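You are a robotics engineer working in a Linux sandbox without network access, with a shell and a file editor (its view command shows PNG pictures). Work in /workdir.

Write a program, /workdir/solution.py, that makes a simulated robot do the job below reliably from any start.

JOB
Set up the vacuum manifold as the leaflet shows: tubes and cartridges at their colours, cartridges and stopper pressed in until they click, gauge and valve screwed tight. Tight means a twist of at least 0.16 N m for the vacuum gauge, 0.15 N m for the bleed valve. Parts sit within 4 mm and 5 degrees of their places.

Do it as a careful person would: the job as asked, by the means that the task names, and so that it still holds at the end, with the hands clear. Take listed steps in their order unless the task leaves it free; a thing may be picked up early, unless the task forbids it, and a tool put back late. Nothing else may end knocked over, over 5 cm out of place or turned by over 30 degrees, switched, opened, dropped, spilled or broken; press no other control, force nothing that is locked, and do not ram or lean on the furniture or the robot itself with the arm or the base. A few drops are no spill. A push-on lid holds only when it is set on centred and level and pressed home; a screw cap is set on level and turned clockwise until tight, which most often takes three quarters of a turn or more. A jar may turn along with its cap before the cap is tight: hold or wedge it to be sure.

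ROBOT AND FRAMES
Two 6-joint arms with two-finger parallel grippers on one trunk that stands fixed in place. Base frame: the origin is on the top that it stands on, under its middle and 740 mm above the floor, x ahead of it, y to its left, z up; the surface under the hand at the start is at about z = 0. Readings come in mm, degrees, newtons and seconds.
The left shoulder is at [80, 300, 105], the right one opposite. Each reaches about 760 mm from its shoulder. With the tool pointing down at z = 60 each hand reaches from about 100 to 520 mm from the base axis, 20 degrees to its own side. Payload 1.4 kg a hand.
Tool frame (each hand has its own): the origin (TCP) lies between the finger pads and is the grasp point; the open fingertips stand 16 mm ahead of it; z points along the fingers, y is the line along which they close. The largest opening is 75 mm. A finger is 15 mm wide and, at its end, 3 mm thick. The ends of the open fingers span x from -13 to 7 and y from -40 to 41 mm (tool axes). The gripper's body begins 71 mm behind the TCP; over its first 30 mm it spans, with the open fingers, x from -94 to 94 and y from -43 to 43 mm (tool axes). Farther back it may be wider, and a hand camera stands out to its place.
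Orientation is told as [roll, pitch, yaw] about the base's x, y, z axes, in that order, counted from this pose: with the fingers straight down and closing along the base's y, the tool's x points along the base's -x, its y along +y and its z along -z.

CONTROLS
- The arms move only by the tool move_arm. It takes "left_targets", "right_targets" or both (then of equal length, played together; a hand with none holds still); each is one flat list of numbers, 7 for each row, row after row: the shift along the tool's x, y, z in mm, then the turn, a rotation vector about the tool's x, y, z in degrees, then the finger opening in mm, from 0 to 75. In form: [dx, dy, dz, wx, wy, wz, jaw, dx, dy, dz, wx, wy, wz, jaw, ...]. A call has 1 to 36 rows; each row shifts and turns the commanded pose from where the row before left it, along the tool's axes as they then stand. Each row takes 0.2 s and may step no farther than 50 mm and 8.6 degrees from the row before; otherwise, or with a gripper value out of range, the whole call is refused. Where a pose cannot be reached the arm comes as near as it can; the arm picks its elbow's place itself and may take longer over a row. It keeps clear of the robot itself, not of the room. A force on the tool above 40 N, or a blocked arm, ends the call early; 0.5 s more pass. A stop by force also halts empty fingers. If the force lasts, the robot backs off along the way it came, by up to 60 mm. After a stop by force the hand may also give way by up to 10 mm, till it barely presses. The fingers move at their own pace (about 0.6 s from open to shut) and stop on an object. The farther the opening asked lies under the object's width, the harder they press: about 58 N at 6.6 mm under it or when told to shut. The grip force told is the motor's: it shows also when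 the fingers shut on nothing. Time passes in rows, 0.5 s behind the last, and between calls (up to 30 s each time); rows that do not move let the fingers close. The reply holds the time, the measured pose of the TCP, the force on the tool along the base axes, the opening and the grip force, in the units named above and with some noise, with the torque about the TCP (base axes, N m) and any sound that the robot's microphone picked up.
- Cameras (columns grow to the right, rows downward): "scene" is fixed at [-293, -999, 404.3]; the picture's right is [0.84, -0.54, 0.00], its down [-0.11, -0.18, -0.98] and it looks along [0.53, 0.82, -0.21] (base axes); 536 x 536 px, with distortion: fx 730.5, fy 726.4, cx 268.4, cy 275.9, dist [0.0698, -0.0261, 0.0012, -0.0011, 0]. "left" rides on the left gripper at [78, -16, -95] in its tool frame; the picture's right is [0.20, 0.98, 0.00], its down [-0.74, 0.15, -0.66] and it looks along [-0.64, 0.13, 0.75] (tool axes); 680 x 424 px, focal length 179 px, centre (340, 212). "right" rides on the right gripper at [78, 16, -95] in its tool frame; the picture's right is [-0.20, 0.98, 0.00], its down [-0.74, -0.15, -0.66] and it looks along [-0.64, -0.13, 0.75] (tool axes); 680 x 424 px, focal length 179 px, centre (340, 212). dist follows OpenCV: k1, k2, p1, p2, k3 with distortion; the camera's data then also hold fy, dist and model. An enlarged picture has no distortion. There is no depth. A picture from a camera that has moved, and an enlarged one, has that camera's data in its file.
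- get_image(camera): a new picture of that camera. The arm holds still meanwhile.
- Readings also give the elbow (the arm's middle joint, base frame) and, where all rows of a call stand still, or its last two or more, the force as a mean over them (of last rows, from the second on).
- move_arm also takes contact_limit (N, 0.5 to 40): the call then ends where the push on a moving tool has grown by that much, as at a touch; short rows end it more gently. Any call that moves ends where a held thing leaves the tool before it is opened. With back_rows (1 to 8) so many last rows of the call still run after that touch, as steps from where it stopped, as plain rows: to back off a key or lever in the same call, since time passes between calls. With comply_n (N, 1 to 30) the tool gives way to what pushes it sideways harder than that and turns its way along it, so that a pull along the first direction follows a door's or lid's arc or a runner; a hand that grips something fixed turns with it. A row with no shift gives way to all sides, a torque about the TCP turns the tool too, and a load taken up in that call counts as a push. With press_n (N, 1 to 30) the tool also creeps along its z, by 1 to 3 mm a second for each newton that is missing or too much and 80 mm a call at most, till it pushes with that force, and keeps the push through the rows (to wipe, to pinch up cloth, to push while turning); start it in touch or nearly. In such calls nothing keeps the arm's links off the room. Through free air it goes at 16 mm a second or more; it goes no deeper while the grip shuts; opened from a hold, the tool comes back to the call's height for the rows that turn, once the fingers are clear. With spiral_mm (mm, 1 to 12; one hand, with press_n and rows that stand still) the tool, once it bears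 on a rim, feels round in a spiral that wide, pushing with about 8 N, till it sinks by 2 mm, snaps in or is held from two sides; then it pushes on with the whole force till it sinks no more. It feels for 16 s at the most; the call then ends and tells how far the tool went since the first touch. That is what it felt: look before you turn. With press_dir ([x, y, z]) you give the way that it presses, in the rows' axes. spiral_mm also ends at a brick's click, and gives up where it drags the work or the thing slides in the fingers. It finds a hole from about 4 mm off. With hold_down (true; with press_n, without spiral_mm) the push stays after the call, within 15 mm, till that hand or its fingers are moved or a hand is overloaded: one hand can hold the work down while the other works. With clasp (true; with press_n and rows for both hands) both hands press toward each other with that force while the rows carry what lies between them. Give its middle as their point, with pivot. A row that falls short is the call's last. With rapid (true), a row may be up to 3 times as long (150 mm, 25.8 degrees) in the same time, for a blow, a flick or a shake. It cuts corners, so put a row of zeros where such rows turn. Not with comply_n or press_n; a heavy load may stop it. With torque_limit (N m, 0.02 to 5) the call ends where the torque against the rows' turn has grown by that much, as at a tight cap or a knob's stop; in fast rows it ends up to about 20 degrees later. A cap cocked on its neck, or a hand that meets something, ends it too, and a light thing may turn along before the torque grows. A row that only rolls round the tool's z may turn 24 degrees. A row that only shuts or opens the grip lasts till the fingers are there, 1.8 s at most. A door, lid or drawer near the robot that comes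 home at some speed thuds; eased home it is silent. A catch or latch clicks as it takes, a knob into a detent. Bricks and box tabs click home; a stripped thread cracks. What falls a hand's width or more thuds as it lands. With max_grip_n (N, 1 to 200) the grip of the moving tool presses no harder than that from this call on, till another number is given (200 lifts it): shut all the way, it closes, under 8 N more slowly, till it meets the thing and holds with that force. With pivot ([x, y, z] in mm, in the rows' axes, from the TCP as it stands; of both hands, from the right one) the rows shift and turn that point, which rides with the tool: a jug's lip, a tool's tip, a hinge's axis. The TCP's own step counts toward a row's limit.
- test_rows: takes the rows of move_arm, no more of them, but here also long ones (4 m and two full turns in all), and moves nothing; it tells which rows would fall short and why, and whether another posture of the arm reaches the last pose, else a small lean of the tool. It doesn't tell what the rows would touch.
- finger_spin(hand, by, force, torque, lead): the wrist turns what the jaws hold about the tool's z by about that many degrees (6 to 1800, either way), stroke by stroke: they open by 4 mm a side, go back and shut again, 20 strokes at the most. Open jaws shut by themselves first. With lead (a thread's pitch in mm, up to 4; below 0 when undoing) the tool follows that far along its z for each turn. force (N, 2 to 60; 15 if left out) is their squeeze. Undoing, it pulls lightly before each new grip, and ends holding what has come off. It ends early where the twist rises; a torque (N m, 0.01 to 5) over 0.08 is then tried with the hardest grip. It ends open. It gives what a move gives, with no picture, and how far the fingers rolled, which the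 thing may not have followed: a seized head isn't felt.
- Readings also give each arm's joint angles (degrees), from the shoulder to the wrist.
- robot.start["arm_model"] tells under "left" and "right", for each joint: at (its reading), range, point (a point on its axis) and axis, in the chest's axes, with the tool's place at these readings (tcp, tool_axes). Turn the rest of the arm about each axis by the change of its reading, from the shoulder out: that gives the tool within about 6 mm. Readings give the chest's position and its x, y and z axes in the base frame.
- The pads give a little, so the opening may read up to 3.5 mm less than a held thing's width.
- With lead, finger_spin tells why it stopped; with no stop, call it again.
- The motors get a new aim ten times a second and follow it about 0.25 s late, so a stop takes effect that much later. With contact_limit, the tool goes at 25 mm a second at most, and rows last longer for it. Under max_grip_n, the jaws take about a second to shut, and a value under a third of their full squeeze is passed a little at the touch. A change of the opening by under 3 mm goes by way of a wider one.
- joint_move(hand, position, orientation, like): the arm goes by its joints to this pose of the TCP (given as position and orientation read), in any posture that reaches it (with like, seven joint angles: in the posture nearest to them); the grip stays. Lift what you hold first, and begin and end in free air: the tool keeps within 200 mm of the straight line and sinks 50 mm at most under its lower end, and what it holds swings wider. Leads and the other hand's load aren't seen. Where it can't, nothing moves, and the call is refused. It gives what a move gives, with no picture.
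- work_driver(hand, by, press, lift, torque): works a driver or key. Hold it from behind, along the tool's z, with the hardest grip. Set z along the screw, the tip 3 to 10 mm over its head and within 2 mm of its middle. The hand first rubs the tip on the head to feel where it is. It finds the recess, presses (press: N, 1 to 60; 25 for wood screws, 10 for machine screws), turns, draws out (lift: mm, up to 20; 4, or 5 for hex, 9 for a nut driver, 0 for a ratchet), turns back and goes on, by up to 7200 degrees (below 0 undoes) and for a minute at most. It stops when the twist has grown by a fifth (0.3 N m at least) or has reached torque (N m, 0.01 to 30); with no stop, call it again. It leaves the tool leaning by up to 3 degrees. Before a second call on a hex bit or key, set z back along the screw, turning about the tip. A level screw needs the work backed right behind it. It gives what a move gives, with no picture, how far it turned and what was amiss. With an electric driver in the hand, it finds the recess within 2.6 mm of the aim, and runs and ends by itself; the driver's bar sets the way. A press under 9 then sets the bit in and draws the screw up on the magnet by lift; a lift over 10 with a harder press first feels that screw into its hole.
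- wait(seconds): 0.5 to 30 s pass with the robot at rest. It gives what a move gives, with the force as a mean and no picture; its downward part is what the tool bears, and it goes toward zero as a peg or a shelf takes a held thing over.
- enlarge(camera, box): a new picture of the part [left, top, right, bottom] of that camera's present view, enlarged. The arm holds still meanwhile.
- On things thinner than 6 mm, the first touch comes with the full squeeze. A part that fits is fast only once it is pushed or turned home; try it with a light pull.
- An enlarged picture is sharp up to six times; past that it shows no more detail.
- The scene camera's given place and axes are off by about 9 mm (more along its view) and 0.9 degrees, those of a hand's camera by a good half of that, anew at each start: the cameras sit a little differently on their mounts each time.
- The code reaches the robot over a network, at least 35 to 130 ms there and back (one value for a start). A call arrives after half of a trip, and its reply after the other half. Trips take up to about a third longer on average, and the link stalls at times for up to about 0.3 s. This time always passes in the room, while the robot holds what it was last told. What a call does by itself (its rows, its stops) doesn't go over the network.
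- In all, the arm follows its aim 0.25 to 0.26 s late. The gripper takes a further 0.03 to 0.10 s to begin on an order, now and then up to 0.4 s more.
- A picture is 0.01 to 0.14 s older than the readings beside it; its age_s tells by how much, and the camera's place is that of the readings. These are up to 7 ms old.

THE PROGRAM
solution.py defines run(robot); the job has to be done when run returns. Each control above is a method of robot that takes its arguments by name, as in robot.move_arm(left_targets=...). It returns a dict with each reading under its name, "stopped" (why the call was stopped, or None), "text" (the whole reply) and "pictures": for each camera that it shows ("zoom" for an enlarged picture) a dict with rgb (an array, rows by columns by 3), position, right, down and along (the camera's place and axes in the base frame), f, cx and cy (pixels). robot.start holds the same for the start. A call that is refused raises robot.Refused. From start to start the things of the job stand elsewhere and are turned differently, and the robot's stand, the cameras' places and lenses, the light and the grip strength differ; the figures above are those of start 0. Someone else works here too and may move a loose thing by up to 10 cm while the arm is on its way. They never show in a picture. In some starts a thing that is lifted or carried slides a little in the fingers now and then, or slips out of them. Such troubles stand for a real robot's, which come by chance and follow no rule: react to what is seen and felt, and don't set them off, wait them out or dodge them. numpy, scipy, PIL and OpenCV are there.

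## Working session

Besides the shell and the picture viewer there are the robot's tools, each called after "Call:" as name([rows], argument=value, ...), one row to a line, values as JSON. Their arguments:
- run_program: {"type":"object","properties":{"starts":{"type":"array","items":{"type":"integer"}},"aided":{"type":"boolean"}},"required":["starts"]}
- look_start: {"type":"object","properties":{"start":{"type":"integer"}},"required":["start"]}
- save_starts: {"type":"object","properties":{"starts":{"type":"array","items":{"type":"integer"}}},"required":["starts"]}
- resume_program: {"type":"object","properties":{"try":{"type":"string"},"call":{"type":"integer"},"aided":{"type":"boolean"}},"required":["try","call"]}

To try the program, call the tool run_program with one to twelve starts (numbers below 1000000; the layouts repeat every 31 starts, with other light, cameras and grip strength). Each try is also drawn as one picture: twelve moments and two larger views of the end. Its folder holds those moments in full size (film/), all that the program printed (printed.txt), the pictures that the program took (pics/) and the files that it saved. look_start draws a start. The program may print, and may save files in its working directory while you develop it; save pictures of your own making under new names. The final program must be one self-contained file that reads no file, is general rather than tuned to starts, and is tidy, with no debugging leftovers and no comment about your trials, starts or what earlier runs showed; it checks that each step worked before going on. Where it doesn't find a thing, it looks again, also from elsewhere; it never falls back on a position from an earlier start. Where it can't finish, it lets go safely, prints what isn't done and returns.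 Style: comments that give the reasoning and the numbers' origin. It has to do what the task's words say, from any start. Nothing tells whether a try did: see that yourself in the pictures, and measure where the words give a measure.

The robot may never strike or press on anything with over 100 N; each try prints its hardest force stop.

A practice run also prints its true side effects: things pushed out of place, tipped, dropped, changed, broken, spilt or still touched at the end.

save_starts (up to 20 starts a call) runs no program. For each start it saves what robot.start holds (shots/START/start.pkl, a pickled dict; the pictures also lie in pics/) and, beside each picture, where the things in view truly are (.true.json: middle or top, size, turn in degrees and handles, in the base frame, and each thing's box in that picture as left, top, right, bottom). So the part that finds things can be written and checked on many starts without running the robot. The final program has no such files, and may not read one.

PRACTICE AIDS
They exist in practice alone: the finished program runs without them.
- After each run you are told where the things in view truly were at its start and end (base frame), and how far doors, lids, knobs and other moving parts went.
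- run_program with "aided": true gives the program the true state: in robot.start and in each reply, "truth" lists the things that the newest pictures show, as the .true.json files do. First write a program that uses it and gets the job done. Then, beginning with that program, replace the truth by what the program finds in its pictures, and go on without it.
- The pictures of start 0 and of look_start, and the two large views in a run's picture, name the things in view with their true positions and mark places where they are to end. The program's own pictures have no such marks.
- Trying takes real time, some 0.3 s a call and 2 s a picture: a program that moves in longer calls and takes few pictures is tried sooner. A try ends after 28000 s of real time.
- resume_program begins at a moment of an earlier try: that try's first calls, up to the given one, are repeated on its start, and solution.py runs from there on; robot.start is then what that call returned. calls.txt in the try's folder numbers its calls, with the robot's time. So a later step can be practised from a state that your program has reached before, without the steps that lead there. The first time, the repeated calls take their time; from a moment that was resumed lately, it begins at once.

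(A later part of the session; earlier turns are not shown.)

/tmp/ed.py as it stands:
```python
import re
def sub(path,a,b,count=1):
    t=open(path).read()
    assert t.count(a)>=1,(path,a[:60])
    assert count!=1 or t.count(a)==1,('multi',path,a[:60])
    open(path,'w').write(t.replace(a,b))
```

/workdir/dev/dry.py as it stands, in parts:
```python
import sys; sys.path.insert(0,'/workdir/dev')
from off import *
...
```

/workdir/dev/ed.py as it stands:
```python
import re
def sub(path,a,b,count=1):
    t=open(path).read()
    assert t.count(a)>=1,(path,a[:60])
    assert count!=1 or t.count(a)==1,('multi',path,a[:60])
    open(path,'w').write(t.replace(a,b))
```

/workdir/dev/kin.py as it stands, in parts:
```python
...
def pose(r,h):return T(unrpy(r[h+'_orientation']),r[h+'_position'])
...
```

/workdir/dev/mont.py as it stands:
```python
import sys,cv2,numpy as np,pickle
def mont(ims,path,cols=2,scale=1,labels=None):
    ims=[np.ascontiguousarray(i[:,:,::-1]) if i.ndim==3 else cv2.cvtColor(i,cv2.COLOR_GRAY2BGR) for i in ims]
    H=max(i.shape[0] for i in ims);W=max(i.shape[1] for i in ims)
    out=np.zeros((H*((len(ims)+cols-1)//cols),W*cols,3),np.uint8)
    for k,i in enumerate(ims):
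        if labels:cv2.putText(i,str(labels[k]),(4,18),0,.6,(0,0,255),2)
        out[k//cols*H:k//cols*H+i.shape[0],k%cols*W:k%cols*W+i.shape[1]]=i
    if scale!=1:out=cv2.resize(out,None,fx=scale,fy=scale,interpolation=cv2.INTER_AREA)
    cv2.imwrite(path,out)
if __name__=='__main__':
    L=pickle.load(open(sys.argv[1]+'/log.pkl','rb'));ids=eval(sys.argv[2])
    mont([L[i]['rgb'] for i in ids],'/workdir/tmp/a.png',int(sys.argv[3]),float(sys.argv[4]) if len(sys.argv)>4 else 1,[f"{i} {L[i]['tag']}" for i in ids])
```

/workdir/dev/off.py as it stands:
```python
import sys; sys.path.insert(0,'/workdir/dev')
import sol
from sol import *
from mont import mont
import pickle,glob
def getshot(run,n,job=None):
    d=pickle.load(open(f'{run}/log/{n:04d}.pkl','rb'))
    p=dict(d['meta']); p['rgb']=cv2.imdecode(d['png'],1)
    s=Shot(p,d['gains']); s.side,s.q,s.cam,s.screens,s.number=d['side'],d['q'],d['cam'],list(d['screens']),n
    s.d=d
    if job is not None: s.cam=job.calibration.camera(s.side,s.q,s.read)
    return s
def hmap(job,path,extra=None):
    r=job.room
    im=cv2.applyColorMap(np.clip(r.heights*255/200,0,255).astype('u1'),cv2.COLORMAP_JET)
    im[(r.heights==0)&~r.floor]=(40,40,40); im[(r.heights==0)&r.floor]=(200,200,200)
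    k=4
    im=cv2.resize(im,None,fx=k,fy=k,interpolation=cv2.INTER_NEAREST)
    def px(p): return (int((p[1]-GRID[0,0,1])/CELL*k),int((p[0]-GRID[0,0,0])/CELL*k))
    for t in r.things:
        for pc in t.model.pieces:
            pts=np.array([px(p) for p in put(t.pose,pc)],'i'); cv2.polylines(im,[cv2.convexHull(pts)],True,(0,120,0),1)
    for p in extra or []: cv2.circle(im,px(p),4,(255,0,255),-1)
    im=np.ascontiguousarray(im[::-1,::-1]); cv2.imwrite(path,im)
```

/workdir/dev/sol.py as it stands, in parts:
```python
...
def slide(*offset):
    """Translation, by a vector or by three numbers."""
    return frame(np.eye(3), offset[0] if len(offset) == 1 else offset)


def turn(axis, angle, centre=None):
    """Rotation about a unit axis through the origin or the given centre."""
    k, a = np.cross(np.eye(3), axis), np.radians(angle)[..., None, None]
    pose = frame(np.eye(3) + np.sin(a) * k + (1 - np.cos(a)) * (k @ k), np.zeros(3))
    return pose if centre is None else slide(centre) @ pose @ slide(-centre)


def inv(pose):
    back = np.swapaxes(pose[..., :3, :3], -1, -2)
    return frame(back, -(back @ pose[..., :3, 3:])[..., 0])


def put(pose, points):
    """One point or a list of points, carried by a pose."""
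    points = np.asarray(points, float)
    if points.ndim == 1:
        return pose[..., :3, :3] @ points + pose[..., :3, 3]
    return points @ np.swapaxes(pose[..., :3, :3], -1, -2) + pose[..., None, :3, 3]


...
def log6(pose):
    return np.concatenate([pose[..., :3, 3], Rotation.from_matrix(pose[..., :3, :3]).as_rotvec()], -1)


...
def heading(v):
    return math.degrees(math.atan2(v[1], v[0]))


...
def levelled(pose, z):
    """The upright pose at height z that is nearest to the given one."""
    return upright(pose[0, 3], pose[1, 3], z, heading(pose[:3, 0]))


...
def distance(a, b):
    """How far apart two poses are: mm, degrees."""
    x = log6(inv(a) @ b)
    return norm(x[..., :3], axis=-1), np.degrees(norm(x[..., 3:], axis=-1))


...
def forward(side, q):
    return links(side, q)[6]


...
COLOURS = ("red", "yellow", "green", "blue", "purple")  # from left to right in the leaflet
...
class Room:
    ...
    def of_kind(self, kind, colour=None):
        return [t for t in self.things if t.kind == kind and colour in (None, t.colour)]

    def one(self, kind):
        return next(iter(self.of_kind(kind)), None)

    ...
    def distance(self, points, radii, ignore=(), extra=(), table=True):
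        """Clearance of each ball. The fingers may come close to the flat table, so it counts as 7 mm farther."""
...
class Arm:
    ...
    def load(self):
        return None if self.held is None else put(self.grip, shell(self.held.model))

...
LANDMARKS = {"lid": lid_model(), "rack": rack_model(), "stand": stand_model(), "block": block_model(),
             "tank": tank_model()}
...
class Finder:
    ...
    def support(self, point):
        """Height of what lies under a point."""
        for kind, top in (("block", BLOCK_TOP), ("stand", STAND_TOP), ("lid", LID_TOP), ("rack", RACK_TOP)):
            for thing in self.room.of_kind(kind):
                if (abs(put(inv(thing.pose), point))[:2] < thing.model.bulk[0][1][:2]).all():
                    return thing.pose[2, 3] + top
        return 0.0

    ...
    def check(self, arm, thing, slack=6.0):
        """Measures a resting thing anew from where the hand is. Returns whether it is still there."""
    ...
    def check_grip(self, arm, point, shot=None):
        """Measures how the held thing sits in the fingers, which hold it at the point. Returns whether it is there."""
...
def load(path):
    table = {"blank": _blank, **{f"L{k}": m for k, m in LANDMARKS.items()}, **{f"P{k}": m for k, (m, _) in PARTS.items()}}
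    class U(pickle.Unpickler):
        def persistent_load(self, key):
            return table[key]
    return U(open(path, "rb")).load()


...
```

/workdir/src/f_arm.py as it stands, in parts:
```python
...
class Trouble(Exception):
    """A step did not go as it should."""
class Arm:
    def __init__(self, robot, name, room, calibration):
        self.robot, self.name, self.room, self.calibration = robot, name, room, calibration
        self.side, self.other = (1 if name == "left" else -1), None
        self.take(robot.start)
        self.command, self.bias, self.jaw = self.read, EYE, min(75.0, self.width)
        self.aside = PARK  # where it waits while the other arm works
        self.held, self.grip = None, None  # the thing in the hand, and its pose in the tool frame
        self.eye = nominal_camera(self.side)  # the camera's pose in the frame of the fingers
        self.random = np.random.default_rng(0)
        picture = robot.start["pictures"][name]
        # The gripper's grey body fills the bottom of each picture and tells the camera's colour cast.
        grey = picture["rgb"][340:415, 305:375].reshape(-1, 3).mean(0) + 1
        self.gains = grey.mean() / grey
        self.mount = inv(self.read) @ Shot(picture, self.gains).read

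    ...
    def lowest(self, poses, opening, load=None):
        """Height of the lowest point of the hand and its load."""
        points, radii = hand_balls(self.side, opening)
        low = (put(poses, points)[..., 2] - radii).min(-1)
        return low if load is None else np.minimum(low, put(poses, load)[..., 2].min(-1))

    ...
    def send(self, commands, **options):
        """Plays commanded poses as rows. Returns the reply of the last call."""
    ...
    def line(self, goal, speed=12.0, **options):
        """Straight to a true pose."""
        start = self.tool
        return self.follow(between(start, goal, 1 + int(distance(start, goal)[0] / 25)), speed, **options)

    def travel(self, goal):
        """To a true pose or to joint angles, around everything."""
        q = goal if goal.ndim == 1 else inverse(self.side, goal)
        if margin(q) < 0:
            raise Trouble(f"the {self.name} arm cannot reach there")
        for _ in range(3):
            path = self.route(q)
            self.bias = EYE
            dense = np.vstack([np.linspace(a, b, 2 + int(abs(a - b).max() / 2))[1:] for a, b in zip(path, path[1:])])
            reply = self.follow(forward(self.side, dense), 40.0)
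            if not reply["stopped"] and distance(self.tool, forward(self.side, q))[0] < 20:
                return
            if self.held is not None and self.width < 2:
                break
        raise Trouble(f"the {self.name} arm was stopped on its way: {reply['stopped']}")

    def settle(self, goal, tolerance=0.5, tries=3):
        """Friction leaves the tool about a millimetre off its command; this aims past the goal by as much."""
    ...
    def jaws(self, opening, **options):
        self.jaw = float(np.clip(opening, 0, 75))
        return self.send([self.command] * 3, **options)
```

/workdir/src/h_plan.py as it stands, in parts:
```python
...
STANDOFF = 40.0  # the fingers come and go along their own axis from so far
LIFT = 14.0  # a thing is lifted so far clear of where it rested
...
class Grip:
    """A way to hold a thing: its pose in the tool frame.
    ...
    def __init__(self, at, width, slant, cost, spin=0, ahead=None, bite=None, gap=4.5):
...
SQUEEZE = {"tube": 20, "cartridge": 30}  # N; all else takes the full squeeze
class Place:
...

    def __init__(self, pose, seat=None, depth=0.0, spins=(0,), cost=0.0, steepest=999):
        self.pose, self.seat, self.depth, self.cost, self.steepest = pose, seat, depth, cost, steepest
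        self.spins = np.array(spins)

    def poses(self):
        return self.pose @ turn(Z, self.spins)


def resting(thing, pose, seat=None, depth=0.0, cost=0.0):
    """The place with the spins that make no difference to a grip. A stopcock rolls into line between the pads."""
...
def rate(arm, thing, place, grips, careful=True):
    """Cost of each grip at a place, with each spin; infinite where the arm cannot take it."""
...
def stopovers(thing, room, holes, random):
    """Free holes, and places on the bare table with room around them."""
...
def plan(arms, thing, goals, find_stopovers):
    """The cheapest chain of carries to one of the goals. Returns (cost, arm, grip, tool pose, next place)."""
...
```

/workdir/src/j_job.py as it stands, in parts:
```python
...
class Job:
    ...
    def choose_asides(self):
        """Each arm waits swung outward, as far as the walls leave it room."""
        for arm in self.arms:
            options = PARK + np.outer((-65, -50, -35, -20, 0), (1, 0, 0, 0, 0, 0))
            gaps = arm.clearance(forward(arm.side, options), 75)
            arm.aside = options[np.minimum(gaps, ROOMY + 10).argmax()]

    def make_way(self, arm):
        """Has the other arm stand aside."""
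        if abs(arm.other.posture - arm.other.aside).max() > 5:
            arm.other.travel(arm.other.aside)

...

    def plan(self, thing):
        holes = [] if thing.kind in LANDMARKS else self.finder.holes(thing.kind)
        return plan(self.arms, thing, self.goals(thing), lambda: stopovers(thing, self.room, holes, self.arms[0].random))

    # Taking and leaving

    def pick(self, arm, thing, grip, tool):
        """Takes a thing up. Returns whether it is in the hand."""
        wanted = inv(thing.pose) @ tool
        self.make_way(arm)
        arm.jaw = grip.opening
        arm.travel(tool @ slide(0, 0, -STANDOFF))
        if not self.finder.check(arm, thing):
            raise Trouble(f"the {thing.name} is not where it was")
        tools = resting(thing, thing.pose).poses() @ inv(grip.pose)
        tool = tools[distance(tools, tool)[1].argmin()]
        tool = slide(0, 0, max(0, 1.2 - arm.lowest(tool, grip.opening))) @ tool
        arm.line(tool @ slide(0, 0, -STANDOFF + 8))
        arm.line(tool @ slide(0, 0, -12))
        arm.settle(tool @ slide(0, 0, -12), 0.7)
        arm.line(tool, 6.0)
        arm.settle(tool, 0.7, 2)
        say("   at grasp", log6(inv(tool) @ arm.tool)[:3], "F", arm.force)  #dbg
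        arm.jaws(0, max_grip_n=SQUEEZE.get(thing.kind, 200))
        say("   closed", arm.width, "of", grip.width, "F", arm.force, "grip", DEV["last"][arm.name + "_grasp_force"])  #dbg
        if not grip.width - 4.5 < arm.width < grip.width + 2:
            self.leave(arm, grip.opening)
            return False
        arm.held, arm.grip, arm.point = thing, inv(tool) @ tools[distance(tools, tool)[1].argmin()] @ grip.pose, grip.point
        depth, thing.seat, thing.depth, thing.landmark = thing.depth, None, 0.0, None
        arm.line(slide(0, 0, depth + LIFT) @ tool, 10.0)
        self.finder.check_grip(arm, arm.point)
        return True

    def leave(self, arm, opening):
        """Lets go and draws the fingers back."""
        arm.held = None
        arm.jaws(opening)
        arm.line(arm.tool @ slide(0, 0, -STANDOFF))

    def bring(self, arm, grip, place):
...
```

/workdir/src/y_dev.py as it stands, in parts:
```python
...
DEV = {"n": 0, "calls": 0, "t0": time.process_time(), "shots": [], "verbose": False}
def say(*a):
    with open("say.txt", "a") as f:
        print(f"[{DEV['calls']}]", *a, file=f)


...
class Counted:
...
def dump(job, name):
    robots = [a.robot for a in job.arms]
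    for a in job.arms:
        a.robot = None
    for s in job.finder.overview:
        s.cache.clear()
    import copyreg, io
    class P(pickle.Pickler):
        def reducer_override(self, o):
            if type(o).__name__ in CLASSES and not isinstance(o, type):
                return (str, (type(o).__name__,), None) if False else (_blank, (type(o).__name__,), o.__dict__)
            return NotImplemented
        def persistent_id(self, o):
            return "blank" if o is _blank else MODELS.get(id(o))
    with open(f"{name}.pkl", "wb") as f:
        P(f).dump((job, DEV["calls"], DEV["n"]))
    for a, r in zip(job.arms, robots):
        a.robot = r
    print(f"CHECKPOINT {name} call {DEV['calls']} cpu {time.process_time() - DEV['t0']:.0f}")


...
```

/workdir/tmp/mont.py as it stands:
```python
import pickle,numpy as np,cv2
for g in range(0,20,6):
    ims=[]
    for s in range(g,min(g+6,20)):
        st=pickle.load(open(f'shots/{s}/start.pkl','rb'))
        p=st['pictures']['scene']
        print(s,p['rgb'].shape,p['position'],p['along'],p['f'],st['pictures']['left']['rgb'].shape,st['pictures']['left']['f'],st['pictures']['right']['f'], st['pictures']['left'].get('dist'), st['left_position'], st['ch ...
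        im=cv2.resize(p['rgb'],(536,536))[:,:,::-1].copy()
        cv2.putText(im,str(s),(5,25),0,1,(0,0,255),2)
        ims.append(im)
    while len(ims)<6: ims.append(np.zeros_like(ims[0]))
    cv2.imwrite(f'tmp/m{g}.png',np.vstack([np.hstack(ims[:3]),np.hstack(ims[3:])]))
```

View /workdir/start0/pics/000_scene.png

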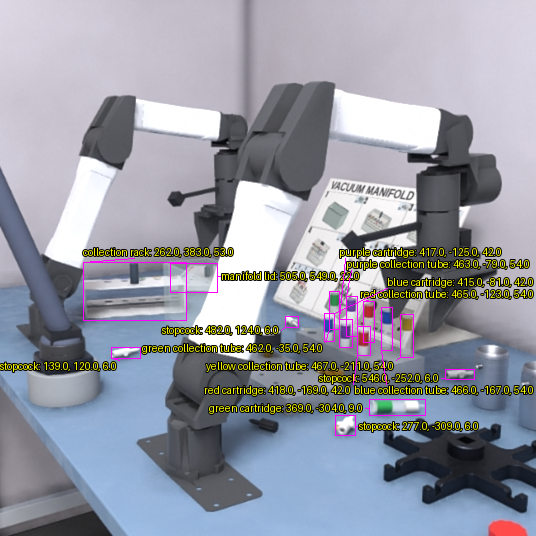

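View /workdir/runs/013_start10/film.png

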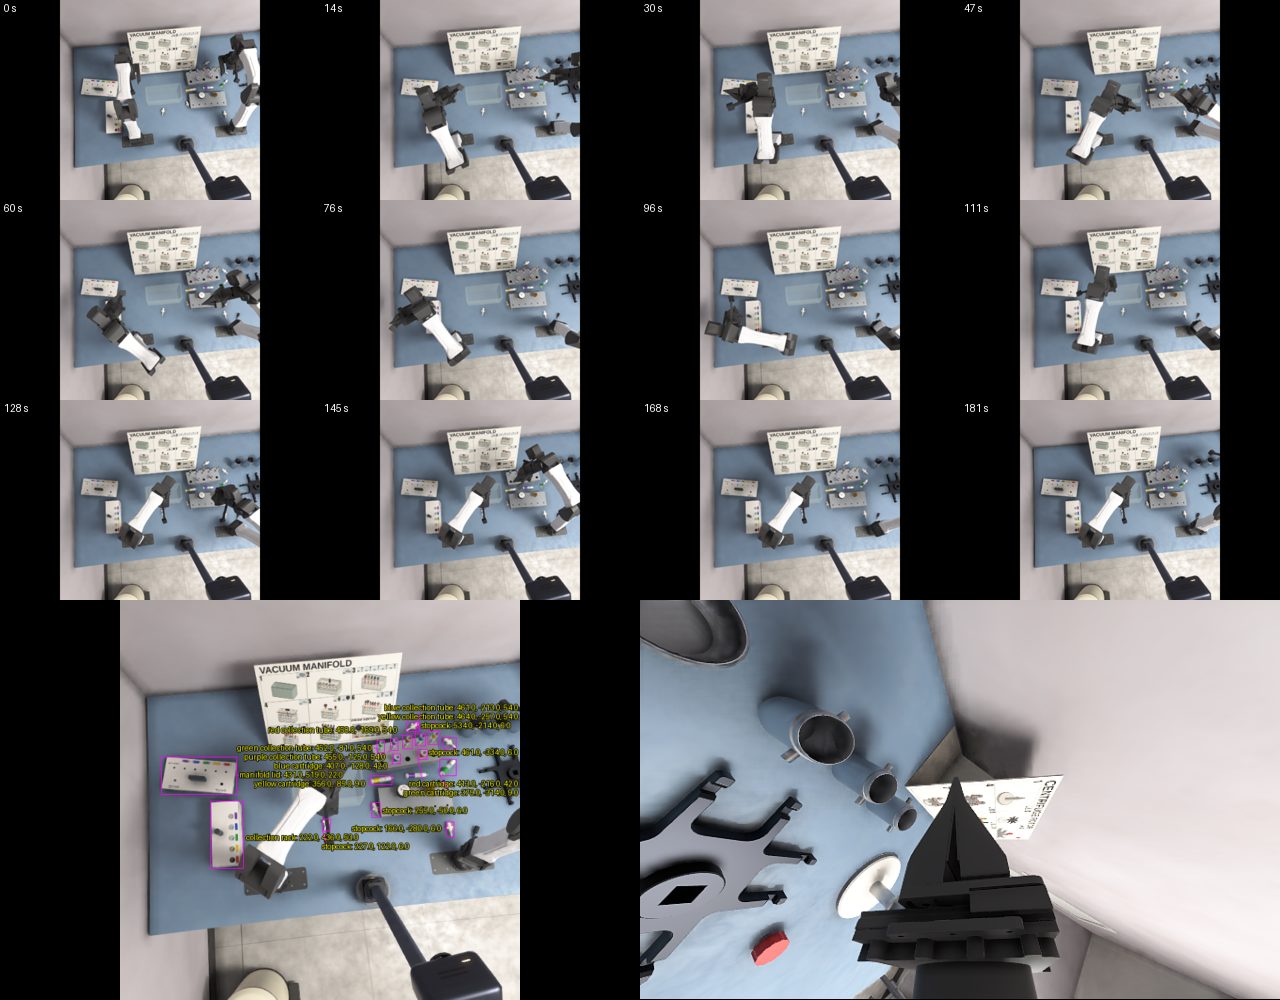

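```bash
cd /workdir; cat > /tmp/a.py <<'E'
import sys; sys.path.insert(0,'/workdir/dev')
from off import *
job=load('/workdir/runs/013_start10/found.pkl')[0]
for t in job.room.things:
    print(t.name,put(t.pose,(0,0,getattr(t.model,'length',0)/2)),t.pose[:3,2].round(2).tolist(),round(heading(t.pose[:3,0])),t.seat and t.seat.kind)
hmap(job,'/tmp/w/h.png')
E
python3 /tmp/a.py; python3 dev/dry.py 013_start10; ls shots/10 shots/10/pics; python3 -c "
import json;d=json.load(open('/workdir/shots/10/pics/000_scene.true.json'));print(json.dumps(d)[:1500])"
```

```text
block [ 261.8 -186.3    0.7] [0.0, 0.0, 1.0] -93 None
lid [433.9 509.3  -0.6] [0.0, 0.0, 1.0] 78 None
rack [223.1 430.4  -0.7] [0.0, 0.0, 1.0] -3 None
stand [ 422.7 -180.3    0.6] [0.0, 0.0, 1.0] -87 None
tank [319.7 102.5   0. ] [0.0, 0.0, 1.0] -91 None
red tube [ 447.4 -179.    54.5] [-0.01, 0.01, 1.0] -87 stand
green tube [443.3 -91.3  54.2] [-0.01, -0.0, 1.0] -87 stand
blue tube [ 449.4 -222.6   54.5] [-0.01, 0.0, 1.0] -87 stand
purple tube [ 445.8 -135.    54.1] [-0.01, 0.01, 1.0] -87 stand
yellow tube [ 451.9 -273.1   54.7] [-0.0, -0.0, 1.0] -87 stand
red cartridge [ 403.2 -226.1   42.2] [-0.02, 0.0, 1.0] -87 stand
blue cartridge [ 398.4 -138.2   42.3] [-0.01, -0.01, 1.0] -87 stand
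gauge [ 292.4 -142.5   39.3] [0.04, 0.02, 1.0] -93 block
valve [ 284.3 -231.9   44.5] [-0.0, -0.0, 1.0] -93 block
stopcock [220.2 116.4   5.3] [0.97, -0.26, -0.01] 77 None
purple cartridge [ 348.2 -211.     7.1] [0.05, 1.0, 0.05] 86 None
yellow cartridge [347.5 -92.2  10. ] [-0.06, 1.0, 0.04] 94 None
stopcock [ 153.7 -283.2    5.8] [1.0, 0.04, 0.02] 85 None
stopcock [248.  -57.4   6.1] [0.97, 0.26, 0.0] 103 None
green cartridge [ 363.  -325.7    8.6] [-0.63, 0.77, 0.06] 130 None
stopcock [ 521.2 -227.6    5.9] [0.43, -0.9, 0.02] 20 None
stopcock [ 447.4 -342.4    5.8] [0.75, 0.66, 0.0] 131 None
stopper [ 501.4 -510.8    7.4] [0.8, -0.59, 0.0] -36 None
/workdir/runs/013_start10 [np.float64(-75.0), np.float64(-75.0)]
1.2s 8.5 stopcock left 138 [197. 123.   5.] -> [186. 158.   6.]
FAIL stopcock [ 129.2 -284.2    5.4] [1.0, 0.04, 0.02]
       ('right', 75, 172, 17, [-1.0, 19.0, -1.0], -1.3)
       ('right', 83, 164, 18, [2.0, 16.0, 2.0], -3.6)
       ('right', 75, 164, 16, [-4.0, 28.0, 10.0], -3.6)
1.4s None stopcock right -42 [ 129. -284.    5.] -> [303. 188. 113.]
FAIL stopcock [224.3 -63.7   6. ] [0.97, 0.26, 0.0]
       ('left', 127, 155, 28, [-7.0, 1.0, -7.0], -5.9)
       ('right', 127, 155, 34, [-7.0, 1.0, -7.0], -5.9)
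       ('left', 138, 155, 18, [-8.0, 8.0, -2.0], -5.9)
1.6s None stopcock right -42 [224. -64.   6.] -> [302. 154. 113.]
0.9s 11.2 stopcock right 92 [ 511. -205.    5.] -> [ 147. -139.    6.]
1.1s 9.6 stopcock right 92 [ 429. -359.    6.] -> [ 175. -226.    6.]
FAIL stopper [ 485.3 -498.9    7.3] [0.8, -0.59, 0.0]
       ('right', 103, 172, 12, [-12.0, -3.0, -12.0], -0.2)
       ('right', 103, 180, 17, [-13.0, -5.0, -8.0], 1.8)
       ('right', 115, 155, 33, [-13.0, -7.0, -13.0], -3.8)
0.7s None stopper right 62 [ 485. -499.    7.] -> [299.  18. 113.]
FAIL purple cartridge [ 346.2 -248.9    5.1] [0.05, 1.0, 0.05]
       ('right', 138, 188, 17, [1.0, 8.0, 3.0], -1.6)
       ('right', 127, 188, 23, [0.0, 14.0, 3.0], -1.7)
       ('right', 115, 188, 24, [2.0, 14.0, 3.0], -1.7)
0.9s None purple cartridge right 37.5 [ 346. -249.    5.] -> [300.  52. 154.]
1.0s 8.2 yellow cartridge right 115 [ 350. -130.    8.] -> [128.  80.   7.]
shots/10:
pics
start.pkl

shots/10/pics:
000_left.json
000_left.png
000_left.true.json
000_right.json
000_right.png
000_right.true.json
000_scene.json
000_scene.png
000_scene.true.json
{"time_s": 0.0, "things": [{"name": "collection rack", "centre": [222.0, 436.0, 53.0], "size": [200.0, 82.0, 105.0], "yaw": -1.0, "tilt": 0, "foot_top_z": [0.0, 105.0], "box": [121, 270, 165, 359]}, {"name": "manifold lid", "centre": [431.0, 519.0, 22.0], "size": [228.0, 108.0, 44.0], "yaw": 79.0, "tilt": 0, "foot_top_z": [0.0, 44.0], "box": [55, 210, 155, 260]}, {"name": "red collection tube", "centre": [458.0, -169.0, 54.0], "size": [16.0, 16.0, 100.0], "yaw": -86.0, "tilt": 0, "foot_top_z": [4.0, 104.0], "box": [378, 181, 391, 199]}, {"name": "stopcock", "centre": [255.0, -50.0, 6.0], "size": [13.0, 22.0, 49.0], "yaw": 106.0, "tilt": 90, "foot_top_z": [-2.0, 15.0],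 "box": [337, 271, 348, 291]}, {"name": "yellow collection tube", "centre": [464.0, -257.0, 54.0], "size": [16.0, 16.0, 100.0], "yaw": -86.0, "tilt": 0, "foot_top_z": [4.0, 104.0], "box": [412, 175, 428, 193]}, {"name": "stopcock", "centre": [461.0, -334.0, 6.0], "size": [13.0, 22.0, 49.0], "yaw": 132.0, "tilt": 90, "foot_top_z": [-2.0, 15.0], "box": [442, 187, 450, 198]}, {"name": "green collection tube", "centre": [452.0, -81.0, 54.0], "size": [16.0, 16.0, 100.0], "yaw": -86.0, "tilt": 0, "foot_top_z": [4.0, 104.0], "box": [344, 188, 354, 204]}, {"name": "stopcock", "centre": [166.0, -280.0, 6.0], "size": [13.0, 22.0, 49.0], "yaw": 93.0, "tilt": 90, "foot_top_z": [-2.0, 15.0], "box": [437, 297, 447, 317]}, {"name": "blue collection tube", "centre": [461.0, -213.0, 54.0], "size": [16.0, 16.0, 100.0], "yaw": -86.
```

```bash
cd /workdir; cat > /tmp/e.py <<'E'
import sys; sys.path.insert(0,'/workdir/dev')
from ed import sub
F='/workdir/src/f_arm.py'
sub(F,"""        self.held, self.grip = None, None  # the thing in the hand, and its pose in the tool frame
""","""        self.held = self.grip = self.point = None  # the thing in the hand; its pose and where it is held (tool frame)
""")
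sub(F,"""            if not reply["stopped"] and distance(self.tool, forward(self.side, q))[0] < 20:
                return
""","""            if distance(self.command, self.read)[0] > 3:  # after pressing, the command is not known exactly
                say("   command off", log6(inv(self.command) @ self.read)[:3])  #dbg
                self.command = self.read
            if not reply["stopped"] and distance(self.tool, forward(self.side, q))[0] < 20:
                return
""")
open(F,'a').write('''
    def press(self, force, rows=5, **options):
        """Pushes straight down with that force."""
        return self.send([self.command] * rows, press_n=force, press_dir=(-self.tool[2, :3]).tolist(), **options)
''')
H='/workdir/src/h_plan.py'
sub(H,"""    def __init__(self, pose, seat=None, depth=0.0, spins=(0,), cost=0.0, steepest=999):
        self.pose, self.seat, self.depth, self.cost, self.steepest = pose, seat, depth, cost, steepest
""","""    def __init__(self, pose, seat=None, depth=0.0, spins=(0,), cost=0.0, steepest=999):
        self.pose, self.seat, self.depth, self.cost, self.steepest = pose, seat, depth, cost, steepest
        self.final = False
""")
J='/workdir/src/j_job.py'
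t=open(J).read()
t=t[:t.index("    def plan(self, thing):")]+'''    def plan(self, thing):
        holes, goals = [] if thing.kind in LANDMARKS else self.finder.holes(thing.kind), self.goals(thing)
        for place in goals:
            place.final = True
        return plan(self.arms, thing, goals, lambda: stopovers(thing, self.room, holes, self.arms[0].random))

    # Taking and leaving

    def pick(self, arm, thing, grip, tool):
        """Takes a thing up. Returns whether it is in the hand."""
        self.make_way(arm)
        arm.jaw = grip.opening
        arm.travel(tool @ slide(0, 0, -STANDOFF))
        if not self.finder.check(arm, thing):
            raise Trouble(f"the {thing.name} is not where it was")
        tools = resting(thing, thing.pose).poses() @ inv(grip.pose)
        tool = tools[distance(tools, tool)[1].argmin()]
        flipped = thing.kind == "stopcock" and (tool @ grip.pose)[:3, 1] @ thing.pose[:3, 1] < 0
        rise = slide(0, 0, max(0, 1.2 - arm.lowest(tool, grip.opening)))
        inside, tool = inv(rise @ tool) @ tool @ grip.pose @ turn(Z, 180 * flipped), rise @ tool
        arm.line(tool @ slide(0, 0, -STANDOFF + 8))
        arm.line(tool @ slide(0, 0, -20))
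        arm.settle(tool @ slide(0, 0, -20), 0.7)
        arm.line(tool, 6.0)
        arm.settle(tool, 0.7, 2)
        say("   at grasp", log6(inv(tool) @ arm.tool)[:3], "F", arm.force)  #dbg
        arm.jaws(0, max_grip_n=SQUEEZE.get(thing.kind, 200))
        say("   closed", arm.width, "of", grip.width, "F", arm.force, "grip", DEV["last"][arm.name + "_grasp_force"])  #dbg
        if not grip.width - 4.5 < arm.width < grip.width + 2:
            self.leave(arm, grip.opening)
            return False
        arm.held, arm.grip, arm.point = thing, inside, grip.point
        depth, thing.seat, thing.depth, thing.landmark = thing.depth, None, 0.0, None
        arm.line(slide(0, 0, depth + LIFT) @ tool, 10.0)
        self.finder.check_grip(arm, arm.point)
        return True

    def leave(self, arm, opening):
        """Lets go and draws the fingers back."""
        arm.held = None
        arm.jaws(opening)
        arm.line(arm.tool @ slide(0, 0, -STANDOFF))

    def bring(self, arm, grip, place):
        """Takes the held thing to above a place. Returns the pose that it is to have there."""
        thing = arm.held
        actual = Grip((0, 0, 0), grip.width, grip.slant, 0)
        actual.pose, actual.opening = arm.grip, grip.opening
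        costs = rate(arm, thing, place, [actual])[0]
        if not np.isfinite(costs.min()):
            costs = rate(arm, thing, place, [grip])[0]
        pose, seat = place.poses()[costs.argmin()], place.seat
        arm.travel(slide(0, 0, place.depth + LIFT) @ pose @ inv(arm.grip))
        if seat is not None:
            relative = inv(seat.pose) @ pose
            say("   seat seen", self.finder.check(arm, seat, 3))  #dbg
            pose = seat.pose @ relative
        self.finder.check_grip(arm, arm.point)
        return pose

    def lower(self, arm, place, pose):
        """Lowers the held thing to its pose. Returns by how much it stays above it."""
        thing = arm.held

        def tool_at(height):
            return slide(0, 0, height) @ pose @ inv(arm.grip)

        mouth = 0 if place.seat is None else min(place.depth, self.finder.support(pose[:3, 3]) - pose[2, 3] + 99 * (thing.kind != "tube"))
        arm.line(tool_at(place.depth + 8), 8.0)
        arm.line(tool_at(mouth + 3), 8.0)
        arm.settle(tool_at(mouth + 3))
        say("   hover", log6(inv(pose) @ thing.pose)[:3], "F", arm.force)  #dbg
        self.finder.check_grip(arm, arm.point)
        arm.settle(tool_at(mouth + 3))
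        arm.line(tool_at(-1), 5.0, contact_limit=12)
        say("   down", log6(inv(pose) @ thing.pose)[:3], "F", arm.force)  #dbg
        return thing.pose[2, 3] - pose[2, 3]

    def carry(self, thing):
        """Takes a thing to its place or a step nearer. Returns whether it is at its place."""
        _, arm, grip, tool, place = self.plan(thing)
        if not self.pick(arm, thing, grip, tool):
            raise Trouble("missed")
        pose = self.bring(arm, grip, place)
        if self.lower(arm, place, pose) > 2.5:
            arm.press(10, spiral_mm=5)
            say("   pressed", log6(inv(pose) @ thing.pose)[:3], "F", arm.force)  #dbg
        self.leave(arm, grip.opening)
        thing.seat, thing.depth, thing.done = place.seat, place.depth, place.final
        if thing.kind in LANDMARKS:
            thing.pose = levelled(thing.pose, pose[2, 3])
        elif thing.kind == "tube" and place.final:
            thing.pose = self.goals(thing)[0].pose @ slide(0, 0, -1.5)
        say("   seen", self.finder.check(arm, thing), log6(inv(pose) @ thing.pose))  #dbg
        return place.final
'''
open(J,'w').write(t)
E
python3 /tmp/e.py
cat > src/z_dev.py <<'E'
def resume(robot, path):
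    job, DEV["calls"], DEV["n"] = load(path)
    job.robot = Counted(robot)
    for a in job.arms:
        a.robot = job.robot
    return job


def run(robot):
    job = resume(robot, "/workdir/runs/013_start10/found.pkl")
    job.choose_asides()
    DEV["verbose"] = True
    try:
        job.carry(job.room.one("rack"))
        dump(job, "rack")
        for c in COLOURS:
            job.carry(job.room.of_kind("tube", c)[0])
        dump(job, "tubes")
        job.carry(job.room.one("lid"))
        dump(job, "lid")
    finally:
        dump(job, "end")
E
sed -i 's/        job.robot = None//' src/y_dev.py
python3 - <<'E'
import sys; sys.path.insert(0,'/workdir/dev')
from ed import sub
Y='/workdir/src/y_dev.py'
sub(Y,"""    for a in job.arms:
        a.robot = None
""","""    job.robot = None
    for a in job.arms:
        a.robot = None
""")
sub(Y,"""        a.robot = r
""","""        a.robot = job.robot = r
""")
E
python3 dev/build.py run; python3 -c "
import sys; sys.path.insert(0,'dev')
from off import *
j=load('runs/013_start10/found.pkl')[0]; print(j.__dict__.keys())"
```

```text
dict_keys(['room', 'calibration', 'arms', 'finder'])
```

Call:
resume_program(try="013_start10", call=129)

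```text
start 10: the program crashed; ended at 286 s after 59 calls; force stops 2, the hardest at 46 N; side effects: vm rack is still touched; picture: runs/014_start10/film.png
truly, at the start (base frame, mm): collection rack middle [222.0, 436.0, 53.0], turned -1.0 degrees; manifold lid middle [431.0, 519.0, 22.0], turned 79.0 degrees; red collection tube middle [458.0, -169.0, 54.0], turned -86.0 degrees; stopcock middle [255.0, -50.0, 6.0], turned 106.0 degrees; yellow collection tube middle [464.0, -257.0, 54.0], turned -86.0 degrees; stopcock middle [461.0, -334.0, 6.0], turned 132.0 degrees; green collection tube middle [452.0, -81.0, 54.0], turned -86.0 degrees; stopcock middle [166.0, -280.0, 6.0], turned 93.0 degrees; blue collection tube middle [461.0, -213.0, 54.0], turned -86.0 degrees; stopcock middle [227.0, 122.0, 6.0], turned 76.0 degrees; purple collection tube middle [455.0, -125.0, 54.0], turned -86.0 degrees; stopcock middle [534.0, -214.0, 6.0], turned 27.0 degrees; red cartridge middle [413.0, -216.0, 42.0], turned 94.0 degrees; yellow cartridge middle [356.0, -85.0, 9.0], turned -176.0 degrees; green cartridge middle [379.0, -314.0, 9.0], turned -139.0 degrees; blue cartridge middle [407.0, -128.0, 42.0], turned 94.0 degrees
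truly, at the end (base frame, mm): collection rack middle [466.0, -220.0, 169.0], turned 173.0 degrees; manifold lid middle [431.0, 519.0, 22.0], turned 79.0 degrees; red collection tube middle [472.0, 89.0, 8.0], turned -30.0 degrees; stopcock middle [255.0, -50.0, 6.0], turned 106.0 degrees; yellow collection tube middle [464.0, -257.0, 54.0], turned -86.0 degrees; stopcock middle [461.0, -334.0, 6.0], turned 132.0 degrees; green collection tube middle [452.0, -81.0, 54.0], turned -86.0 degrees; stopcock middle [166.0, -280.0, 6.0], turned 93.0 degrees; blue collection tube middle [463.0, -214.0, 54.0], turned -75.0 degrees; stopcock middle [227.0, 122.0, 6.0], turned 76.0 degrees; purple collection tube middle [455.0, -125.0, 54.0], turned -86.0 degrees; stopcock middle [534.0, -214.0, 6.0], turned 27.0 degrees; yellow cartridge middle [356.0, -85.0, 9.0], turned -176.0 degrees; green cartridge middle [379.0, -314.0, 9.0], turned -139.0 degrees; blue cartridge middle [407.0, -128.0, 42.0], turned 94.0 degrees; purple cartridge middle [359.0, -204.0, 9.0], turned 178.0 degrees
CHECKPOINT rack call 157 cpu 1
CHECKPOINT end call 188 cpu 5
Traceback (most recent call last):
  File "solution.py", line 2207, in run
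    job.carry(job.room.of_kind("tube", c)[0])
    ~~~~~~~~~^^^^^^^^^^^^^^^^^^^^^^^^^^^^^^^^
  File "solution.py", line 2083, in carry
    if not self.pick(arm, thing, grip, tool):
           ~~~~~~~~~^^^^^^^^^^^^^^^^^^^^^^^^
  File "solution.py", line 2014, in pick
    arm.travel(tool @ slide(0, 0, -STANDOFF))
    ~~~~~~~~~~^^^^^^^^^^^^^^^^^^^^^^^^^^^^^^^
  File "solution.py", line 1263, in travel
    raise Trouble(f"the {self.name} arm was stopped on its way: {reply['stopped']}")
<run_path>.Trouble: the right arm was stopped on its way: stopped in row 5 (right hand): the force on the tool passed its limit at 46 N (the readings are from after the stop); the commanded pose is now the measured one
```

```bash
cd /workdir; cat runs/014_start10/say.txt | cut -c1-330; ls runs/014_start10/fit
```

```text
[129] plan rack 0.8 hops 1 left slant 30 w 17.3
[130]    [184s right {}] F [ 2.   0.4 -2.5] w 0.0 right joints allow a turn about the tool's z of: [120.0, -130.0]
[131]    [187s left {}] F [3.7 0.8 2. ] w 33.0 left joints allow a turn about the tool's z of: [180.0, -80.0]
[132]   fit 94 rack g0.93 n626 p0.00 [221.3 432.5  -0.8]
[133]    [189s left {}] F [ 0.1 -1.4  1.8] w 33.0 left joints allow a turn about the tool's z of: [180.0, -80.0]
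[134]    [190s left {}] F [ 0.5 -1.8  2.2] w 33.0 left joints allow a turn about the tool's z of: [180.0, -80.0]
[135]    [190s left {}] F [3.3 0.  3.1] w 33.0 left joints allow a turn about the tool's z of: [180.0, -80.0]
[136]    [191s left {}] F [-2.4 -0.7 -1.3] w 33.0 left joints allow a turn about the tool's z of: [180.0, -80.0]
[137]    [192s left {}] F [1.7 0.2 0.7] w 33.0 left joints allow a turn about the tool's z of: [180.0, -80.0]
[138]    [194s left {}] F [ 0.8 -2.   3.1] w 33.0 left joints allow a turn about the tool's z of: [170.0, -80.0]
[139]    [194s left {}] F [ 0.5 -0.8  2.3] w 33.0 left joints allow a turn about the tool's z of: [170.0, -80.0]
[139]    at grasp [-0.2  0.3  0.3] F [ 0.5 -0.8  2.3]
[140]    [196s left {'max_grip_n': 200}] F [-0.3  0.2  2.6] w 17.1 left joints allow a turn about the tool's z of: [170.0, -80.0]
[140]    closed 17.1 of 17.3 F [-0.3  0.2  2.6] grip 52.0
[141]    [197s left {}] F [ 0.1  1.7 -3.6] w 17.1 left joints allow a turn about the tool's z of: [170.0, -80.0]
[142]   fit 95 held rack g0.93 n586 p0.00 [222.5 430.   11.7]
[142]    grip changed [-0.6 -1.3 -0.4] [ 0.1 -0.4  0.2]
[143]    [201s left {}] F [-4.9  3.6 -6.2] w 17.1 left joints allow a turn about the tool's z of: [140.0, -100.0]
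[144]   fit 96 tank g1.00 n11 p0.00 [321.  102.8  -1.8]
[144]    seat seen False
[145]   fit 97 held rack g0.96 n587 p0.00 [321.2 103.9 134.1]
[145]    grip changed [-2.   1.2  0.7] [-0.2 -0.1 -0. ]
[146]    [202s left {}] F [ 4.9 -3.   3.4] w 17.1 left joints allow a turn about the tool's z of: [140.0, -100.0]
[147]    [203s left {}] F [ 3.6 -2.1  2.6] w 17.1 left joints allow a turn about the tool's z of: [140.0, -100.0]
[148]    [203s left {}] F [ 3.9 -3.6  2.1] w 17.1 left joints allow a turn about the tool's z of: [140.0, -100.0]
[148]    hover [  0.    0.3 116.7] F [ 3.9 -3.6  2.1]
[149]   fit 98 held rack g0.92 n587 p0.00 [320.  102.4 122.4]
[149]    grip changed [0.1 0.1 0.3] [0.1 0.  0. ]
[150]    [204s left {}] F [ 3.2 -3.5  1.7] w 17.1 left joints allow a turn about the tool's z of: [140.0, -100.0]
[151]    [205s left {}] F [-4.2  3.2 -5.3] w 17.1 left joints allow a turn about the tool's z of: [140.0, -100.0]
[152]    [206s left {}] F [-0.5 -0.7 -0.1] w 17.1 left joints allow a turn about the tool's z of: [140.0, -100.0]
[153]    [208s left {'contact_limit': 12}] F [-2.5  2.6 -4.9] w 17.1 left joints allow a turn about the tool's z of: [140.0, -100.0] | stopped in row 7 (left hand): the force on the tool changed by as much as was asked; the commanded pose now lies on the row's line, as far along as the tool got
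[153]    down [  6.2  17.5 101.8] F [-2.5  2.6 -4.9]
[154]    [216s left {'press_n': 10, 'press_dir': [0.5474228614483236, 0.014169821143585672, 0.8367361752263898], 'spiral_mm': 5}] F [0.8 1.  1.3] w 17.1 left joints allow a turn about the tool's z of: [140.0, -100.0] | the left tool went since the first touch: [15.3, 0.5, -17.9] | stopped in row 5 (left hand): it sank and bears 
[154]    pressed [12.2 31.4 83.5] F [0.8 1.  1.3]
[155]    [217s left {}] F [-3.4  3.  -3. ] w 33.1 left joints allow a turn about the tool's z of: [140.0, -100.0]
[156]    [219s left {}] F [ 0.1  2.1 -2.8] w 33.1 left joints allow a turn about the tool's z of: [140.0, -100.0]
[157]   fit 99 rack g0.14 n621 p0.00 [350.3  91.8  15.4]
[157]    seen False [12.2 31.4  0.   0.   0.   0. ]
[157] plan red tube 1.4 hops 1 right slant 45.0 w 15.8
[158]    [224s left {}] F [ 2.2 -0.4  3. ] w 33.1 left joints allow a turn about the tool's z of: [130.0, -120.0]
[158]    command off [-4.8 -1.9 -0.2]
[159]    [228s right {}] F [-1.3 -1.8  1.5] w 25.0 right joints allow a turn about the tool's z of: [60.0, -180.0]
[160]   fit 100 red tube g0.69 n211 p1.00 [ 450.  -183.5    5.7]
[160]    moved by [4.7 2.1 1.1]
[161]    [229s right {}] F [-2.6 -1.6 -1.4] w 25.0 right joints allow a turn about the tool's z of: [60.0, -180.0]
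[162]    [230s right {}] F [0.1 0.9 2.1] w 25.0 right joints allow a turn about the tool's z of: [60.0, -180.0]
[163]    [231s right {}] F [ 0.3 -0.2  2.5] w 25.0 right joints allow a turn about the tool's z of: [60.0, -180.0]
[164]    [232s right {}] F [-2.2  0.1  0.7] w 25.0 right joints allow a turn about the tool's z of: [70.0, -170.0]
[164]    at grasp [-0.5  0.1 -0.2] F [-2.2  0.1  0.7]
[165]    [234s right {'max_grip_n': 20}] F [-4.7 -3.5  0.4] w 15.0 right joints allow a turn about the tool's z of: [70.0, -170.0]
[165]    closed 15.0 of 15.8 F [-4.7 -3.5  0.4] grip 19.4
[166]    [236s right {}] F [ 0.3 -0.7 -2.2] w 15.0 right joints allow a turn about the tool's z of: [70.0, -170.0]
[167]   fit 101 held red tube g0.73 n187 p0.00 [ 456.2 -186.7   51.6]
[167]    grip changed [-3.6 -0.9  0.5] [ 0.4 -2.1 -0.8]
[168]    [240s right {}] F [ 4.1 -2.4  5.8] w 15.8 right joints allow a turn about the tool's z of: [100.0, -130.0]
[169]    [242s right {}] F [ 2.2 -6.8  2.7] w 20.1 right joints allow a turn about the tool's z of: [100.0, -130.0]
[169]    command off [-18.1   3.3   2. ]
[170]   fit 102 rack g0.04 n49 p0.00 [351.5  91.5   4.2]
[170]    seat seen False
[171]   fit 103 held red tube g0.18 n222 p0.00 [321.4 160.4 142.2]
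[172]    [244s right {}] F [-2.7 -8.2 -4.4] w 4.3 right joints allow a turn about the tool's z of: [100.0, -130.0] | heard: thud | stopped in row 3 (right hand): the held thing left the tool; the commanded pose is now the measured one
[173]    [246s right {}] F [-4.2 -3.1 -0.2] w 0.0 right joints allow a turn about the tool's z of: [100.0, -130.0]
[174]    [247s right {}] F [-0.8  6.3  6.8] w 0.0 right joints allow a turn about the tool's z of: [100.0, -130.0]
[175]    [248s right {}] F [-9.1 -7.5 -2.8] w 0.0 right joints allow a turn about the tool's z of: [100.0, -130.0]
[176]    [248s right {}] F [-1.9  7.5  6.5] w 0.0 right joints allow a turn about the tool's z of: [100.0, -130.0]
[176]    hover [-1.4  4.3 59.6] F [-1.9  7.5  6.5]
[177]   fit 104 held red tube g0.17 n151 p0.00 [352.4 207.8  86.6]
[178]    [250s right {}] F [-6.9 -4.4 -2.3] w 0.0 right joints allow a turn about the tool's z of: [100.0, -130.0]
[179]    [250s right {}] F [0.8 7.7 6.8] w 0.0 right joints allow a turn about the tool's z of: [100.0, -130.0]
[180]    [252s right {}] F [-4.1 -6.1 -3.2] w 0.0 right joints allow a turn about the tool's z of: [100.0, -130.0]
[181]    [253s right {'contact_limit': 12}] F [-3.3 -5.8 -2.9] w 0.0 right joints allow a turn about the tool's z of: [100.0, -130.0] | stopped in row 3 (right hand): the force on the tool changed by as much as was asked; the commanded pose now lies on the row's line, as far along as the tool got
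[181]    down [-2.5 -1.3 54.6] F [-3.3 -5.8 -2.9]
[182]    [271s right {'press_n': 10, 'press_dir': [0.6768576926099233, -0.007702638478989203, 0.7360735923229643], 'spiral_mm': 5}] F [-8.2 -5.6 10.4] w 0.0 right joints allow a turn about the tool's z of: [110.0, -130.0] | the right tool went since the first touch: [-4.2, 0.4, -3.5]
[182]    pressed [ 3.3  7.4 27.8] F [-8.2 -5.6 10.4]
[183]    [277s right {}] F [-5.5 -3.5 11.9] w 0.6 right joints allow a turn about the tool's z of: [110.0, -130.0]
[184]    [279s right {}] F [ 5.7 11.7  3.3] w 6.0 right joints allow a turn about the tool's z of: [110.0, -130.0]
[185]   fit 105 red tube g0.03 n180 p0.00 [329.7 174.9   3.7]
[185]    seen False [ 0.   0.  -1.5 -0.  -0.  -2.4]
[185] plan yellow tube 1.4 hops 1 right slant 45.0 w 15.8
[186]    [284s right {}] F [ 1.4 -2.9 40.1] w 19.0 right joints allow a turn about the tool's z of: [200.0, -40.0]
[187]    [285s right {}] F [-0.3 -0.1  4.6] w 18.1 right joints allow a turn about the tool's z of: [190.0, -50.0] | stops so far: 1, the hardest at 42 N | stopped in row 2 (right hand): the force on the tool passed its limit at 42 N (the readings are from after the stop); the commanded pose is now the measured one
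[188]    [286s right {}] F [ 0.  -0.4  5.7] w 16.9 right joints allow a turn about the tool's z of: [190.0, -50.0] | stops so far: 2, the hardest at 46 N | stopped in row 5 (right hand): the force on the tool passed its limit at 46 N (the readings are from after the stop); the commanded pose is now the measured one
0094_rack.jpg
0095_heldrack.jpg
0096_tank.jpg
0097_heldrack.jpg
0098_heldrack.jpg
0099_rack.jpg
0100_redtube.jpg
0101_heldredtube.jpg
0102_rack.jpg
0103_heldredtube.jpg
0104_heldredtube.jpg
0105_redtube.jpg
```

View /workdir/runs/014_start10/film.png

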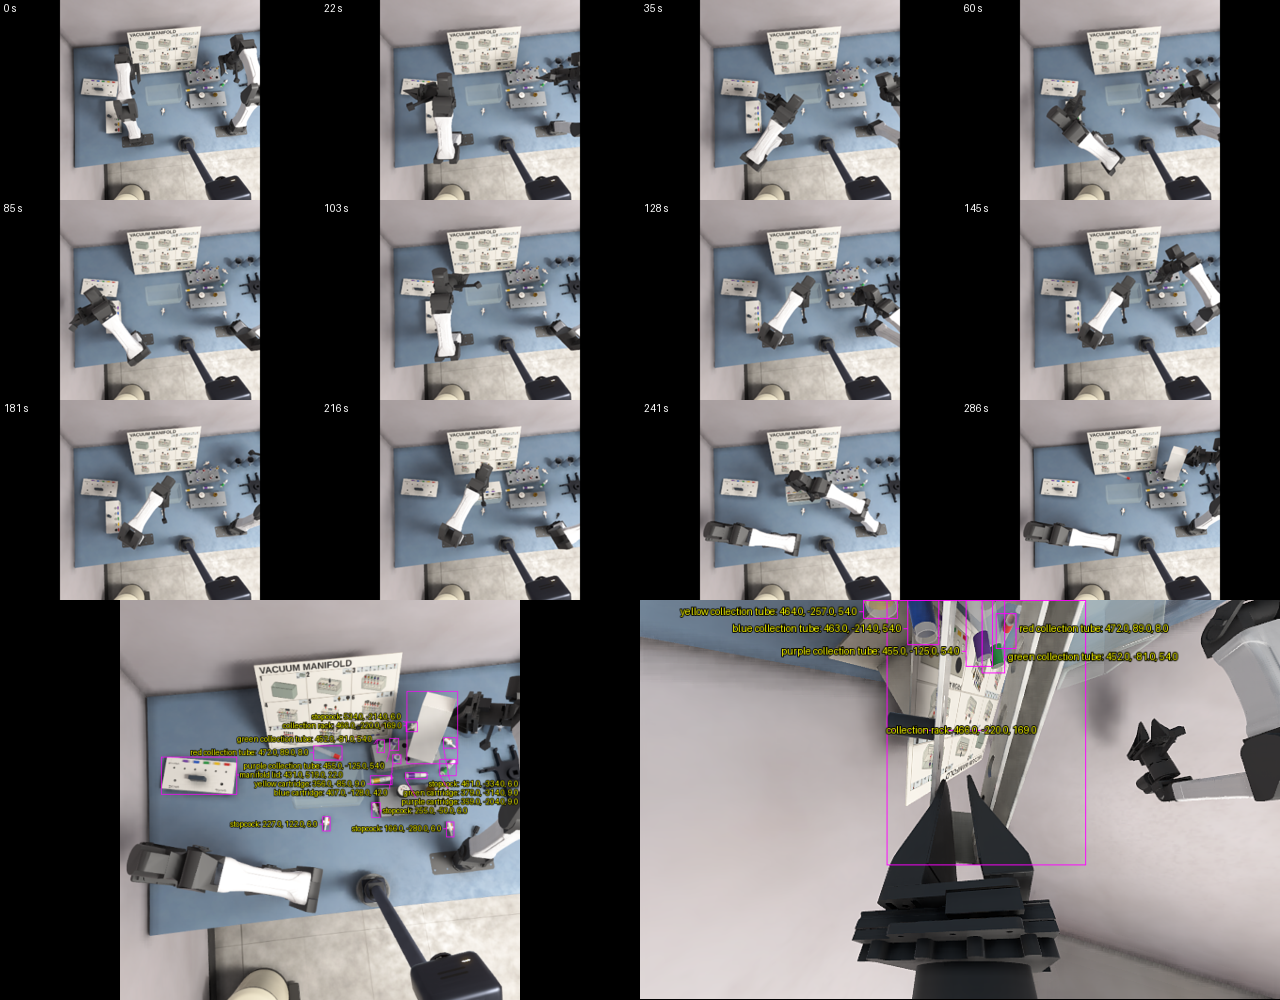

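```bash
cd /workdir; cat dev/mont.py; python3 - <<'E'
import cv2,glob,numpy as np
fs=sorted(glob.glob('/workdir/runs/014_start10/fit/*'))[:8]
ims=[cv2.resize(cv2.imread(f),(680,424)) for f in fs]
cv2.imwrite('/tmp/w/m.png',np.vstack([np.hstack(ims[i:i+2]) for i in range(2,8,2)]))
E
ls runs/014_start10/film
```

```text
import sys,cv2,numpy as np,pickle
def mont(ims,path,cols=2,scale=1,labels=None):
    ims=[np.ascontiguousarray(i[:,:,::-1]) if i.ndim==3 else cv2.cvtColor(i,cv2.COLOR_GRAY2BGR) for i in ims]
    H=max(i.shape[0] for i in ims);W=max(i.shape[1] for i in ims)
    out=np.zeros((H*((len(ims)+cols-1)//cols),W*cols,3),np.uint8)
    for k,i in enumerate(ims):
        if labels:cv2.putText(i,str(labels[k]),(4,18),0,.6,(0,0,255),2)
        out[k//cols*H:k//cols*H+i.shape[0],k%cols*W:k%cols*W+i.shape[1]]=i
    if scale!=1:out=cv2.resize(out,None,fx=scale,fy=scale,interpolation=cv2.INTER_AREA)
    cv2.imwrite(path,out)
if __name__=='__main__':
    L=pickle.load(open(sys.argv[1]+'/log.pkl','rb'));ids=eval(sys.argv[2])
    mont([L[i]['rgb'] for i in ids],'/workdir/tmp/a.png',int(sys.argv[3]),float(sys.argv[4]) if len(sys.argv)>4 else 1,[f"{i} {L[i]['tag']}" for i in ids])
00_0s.png
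01_22s.png
02_35s.png
03_60s.png
04_85s.png
05_103s.png
06_128s.png
07_145s.png
08_181s.png
09_216s.png
10_241s.png
11_286s.png
```

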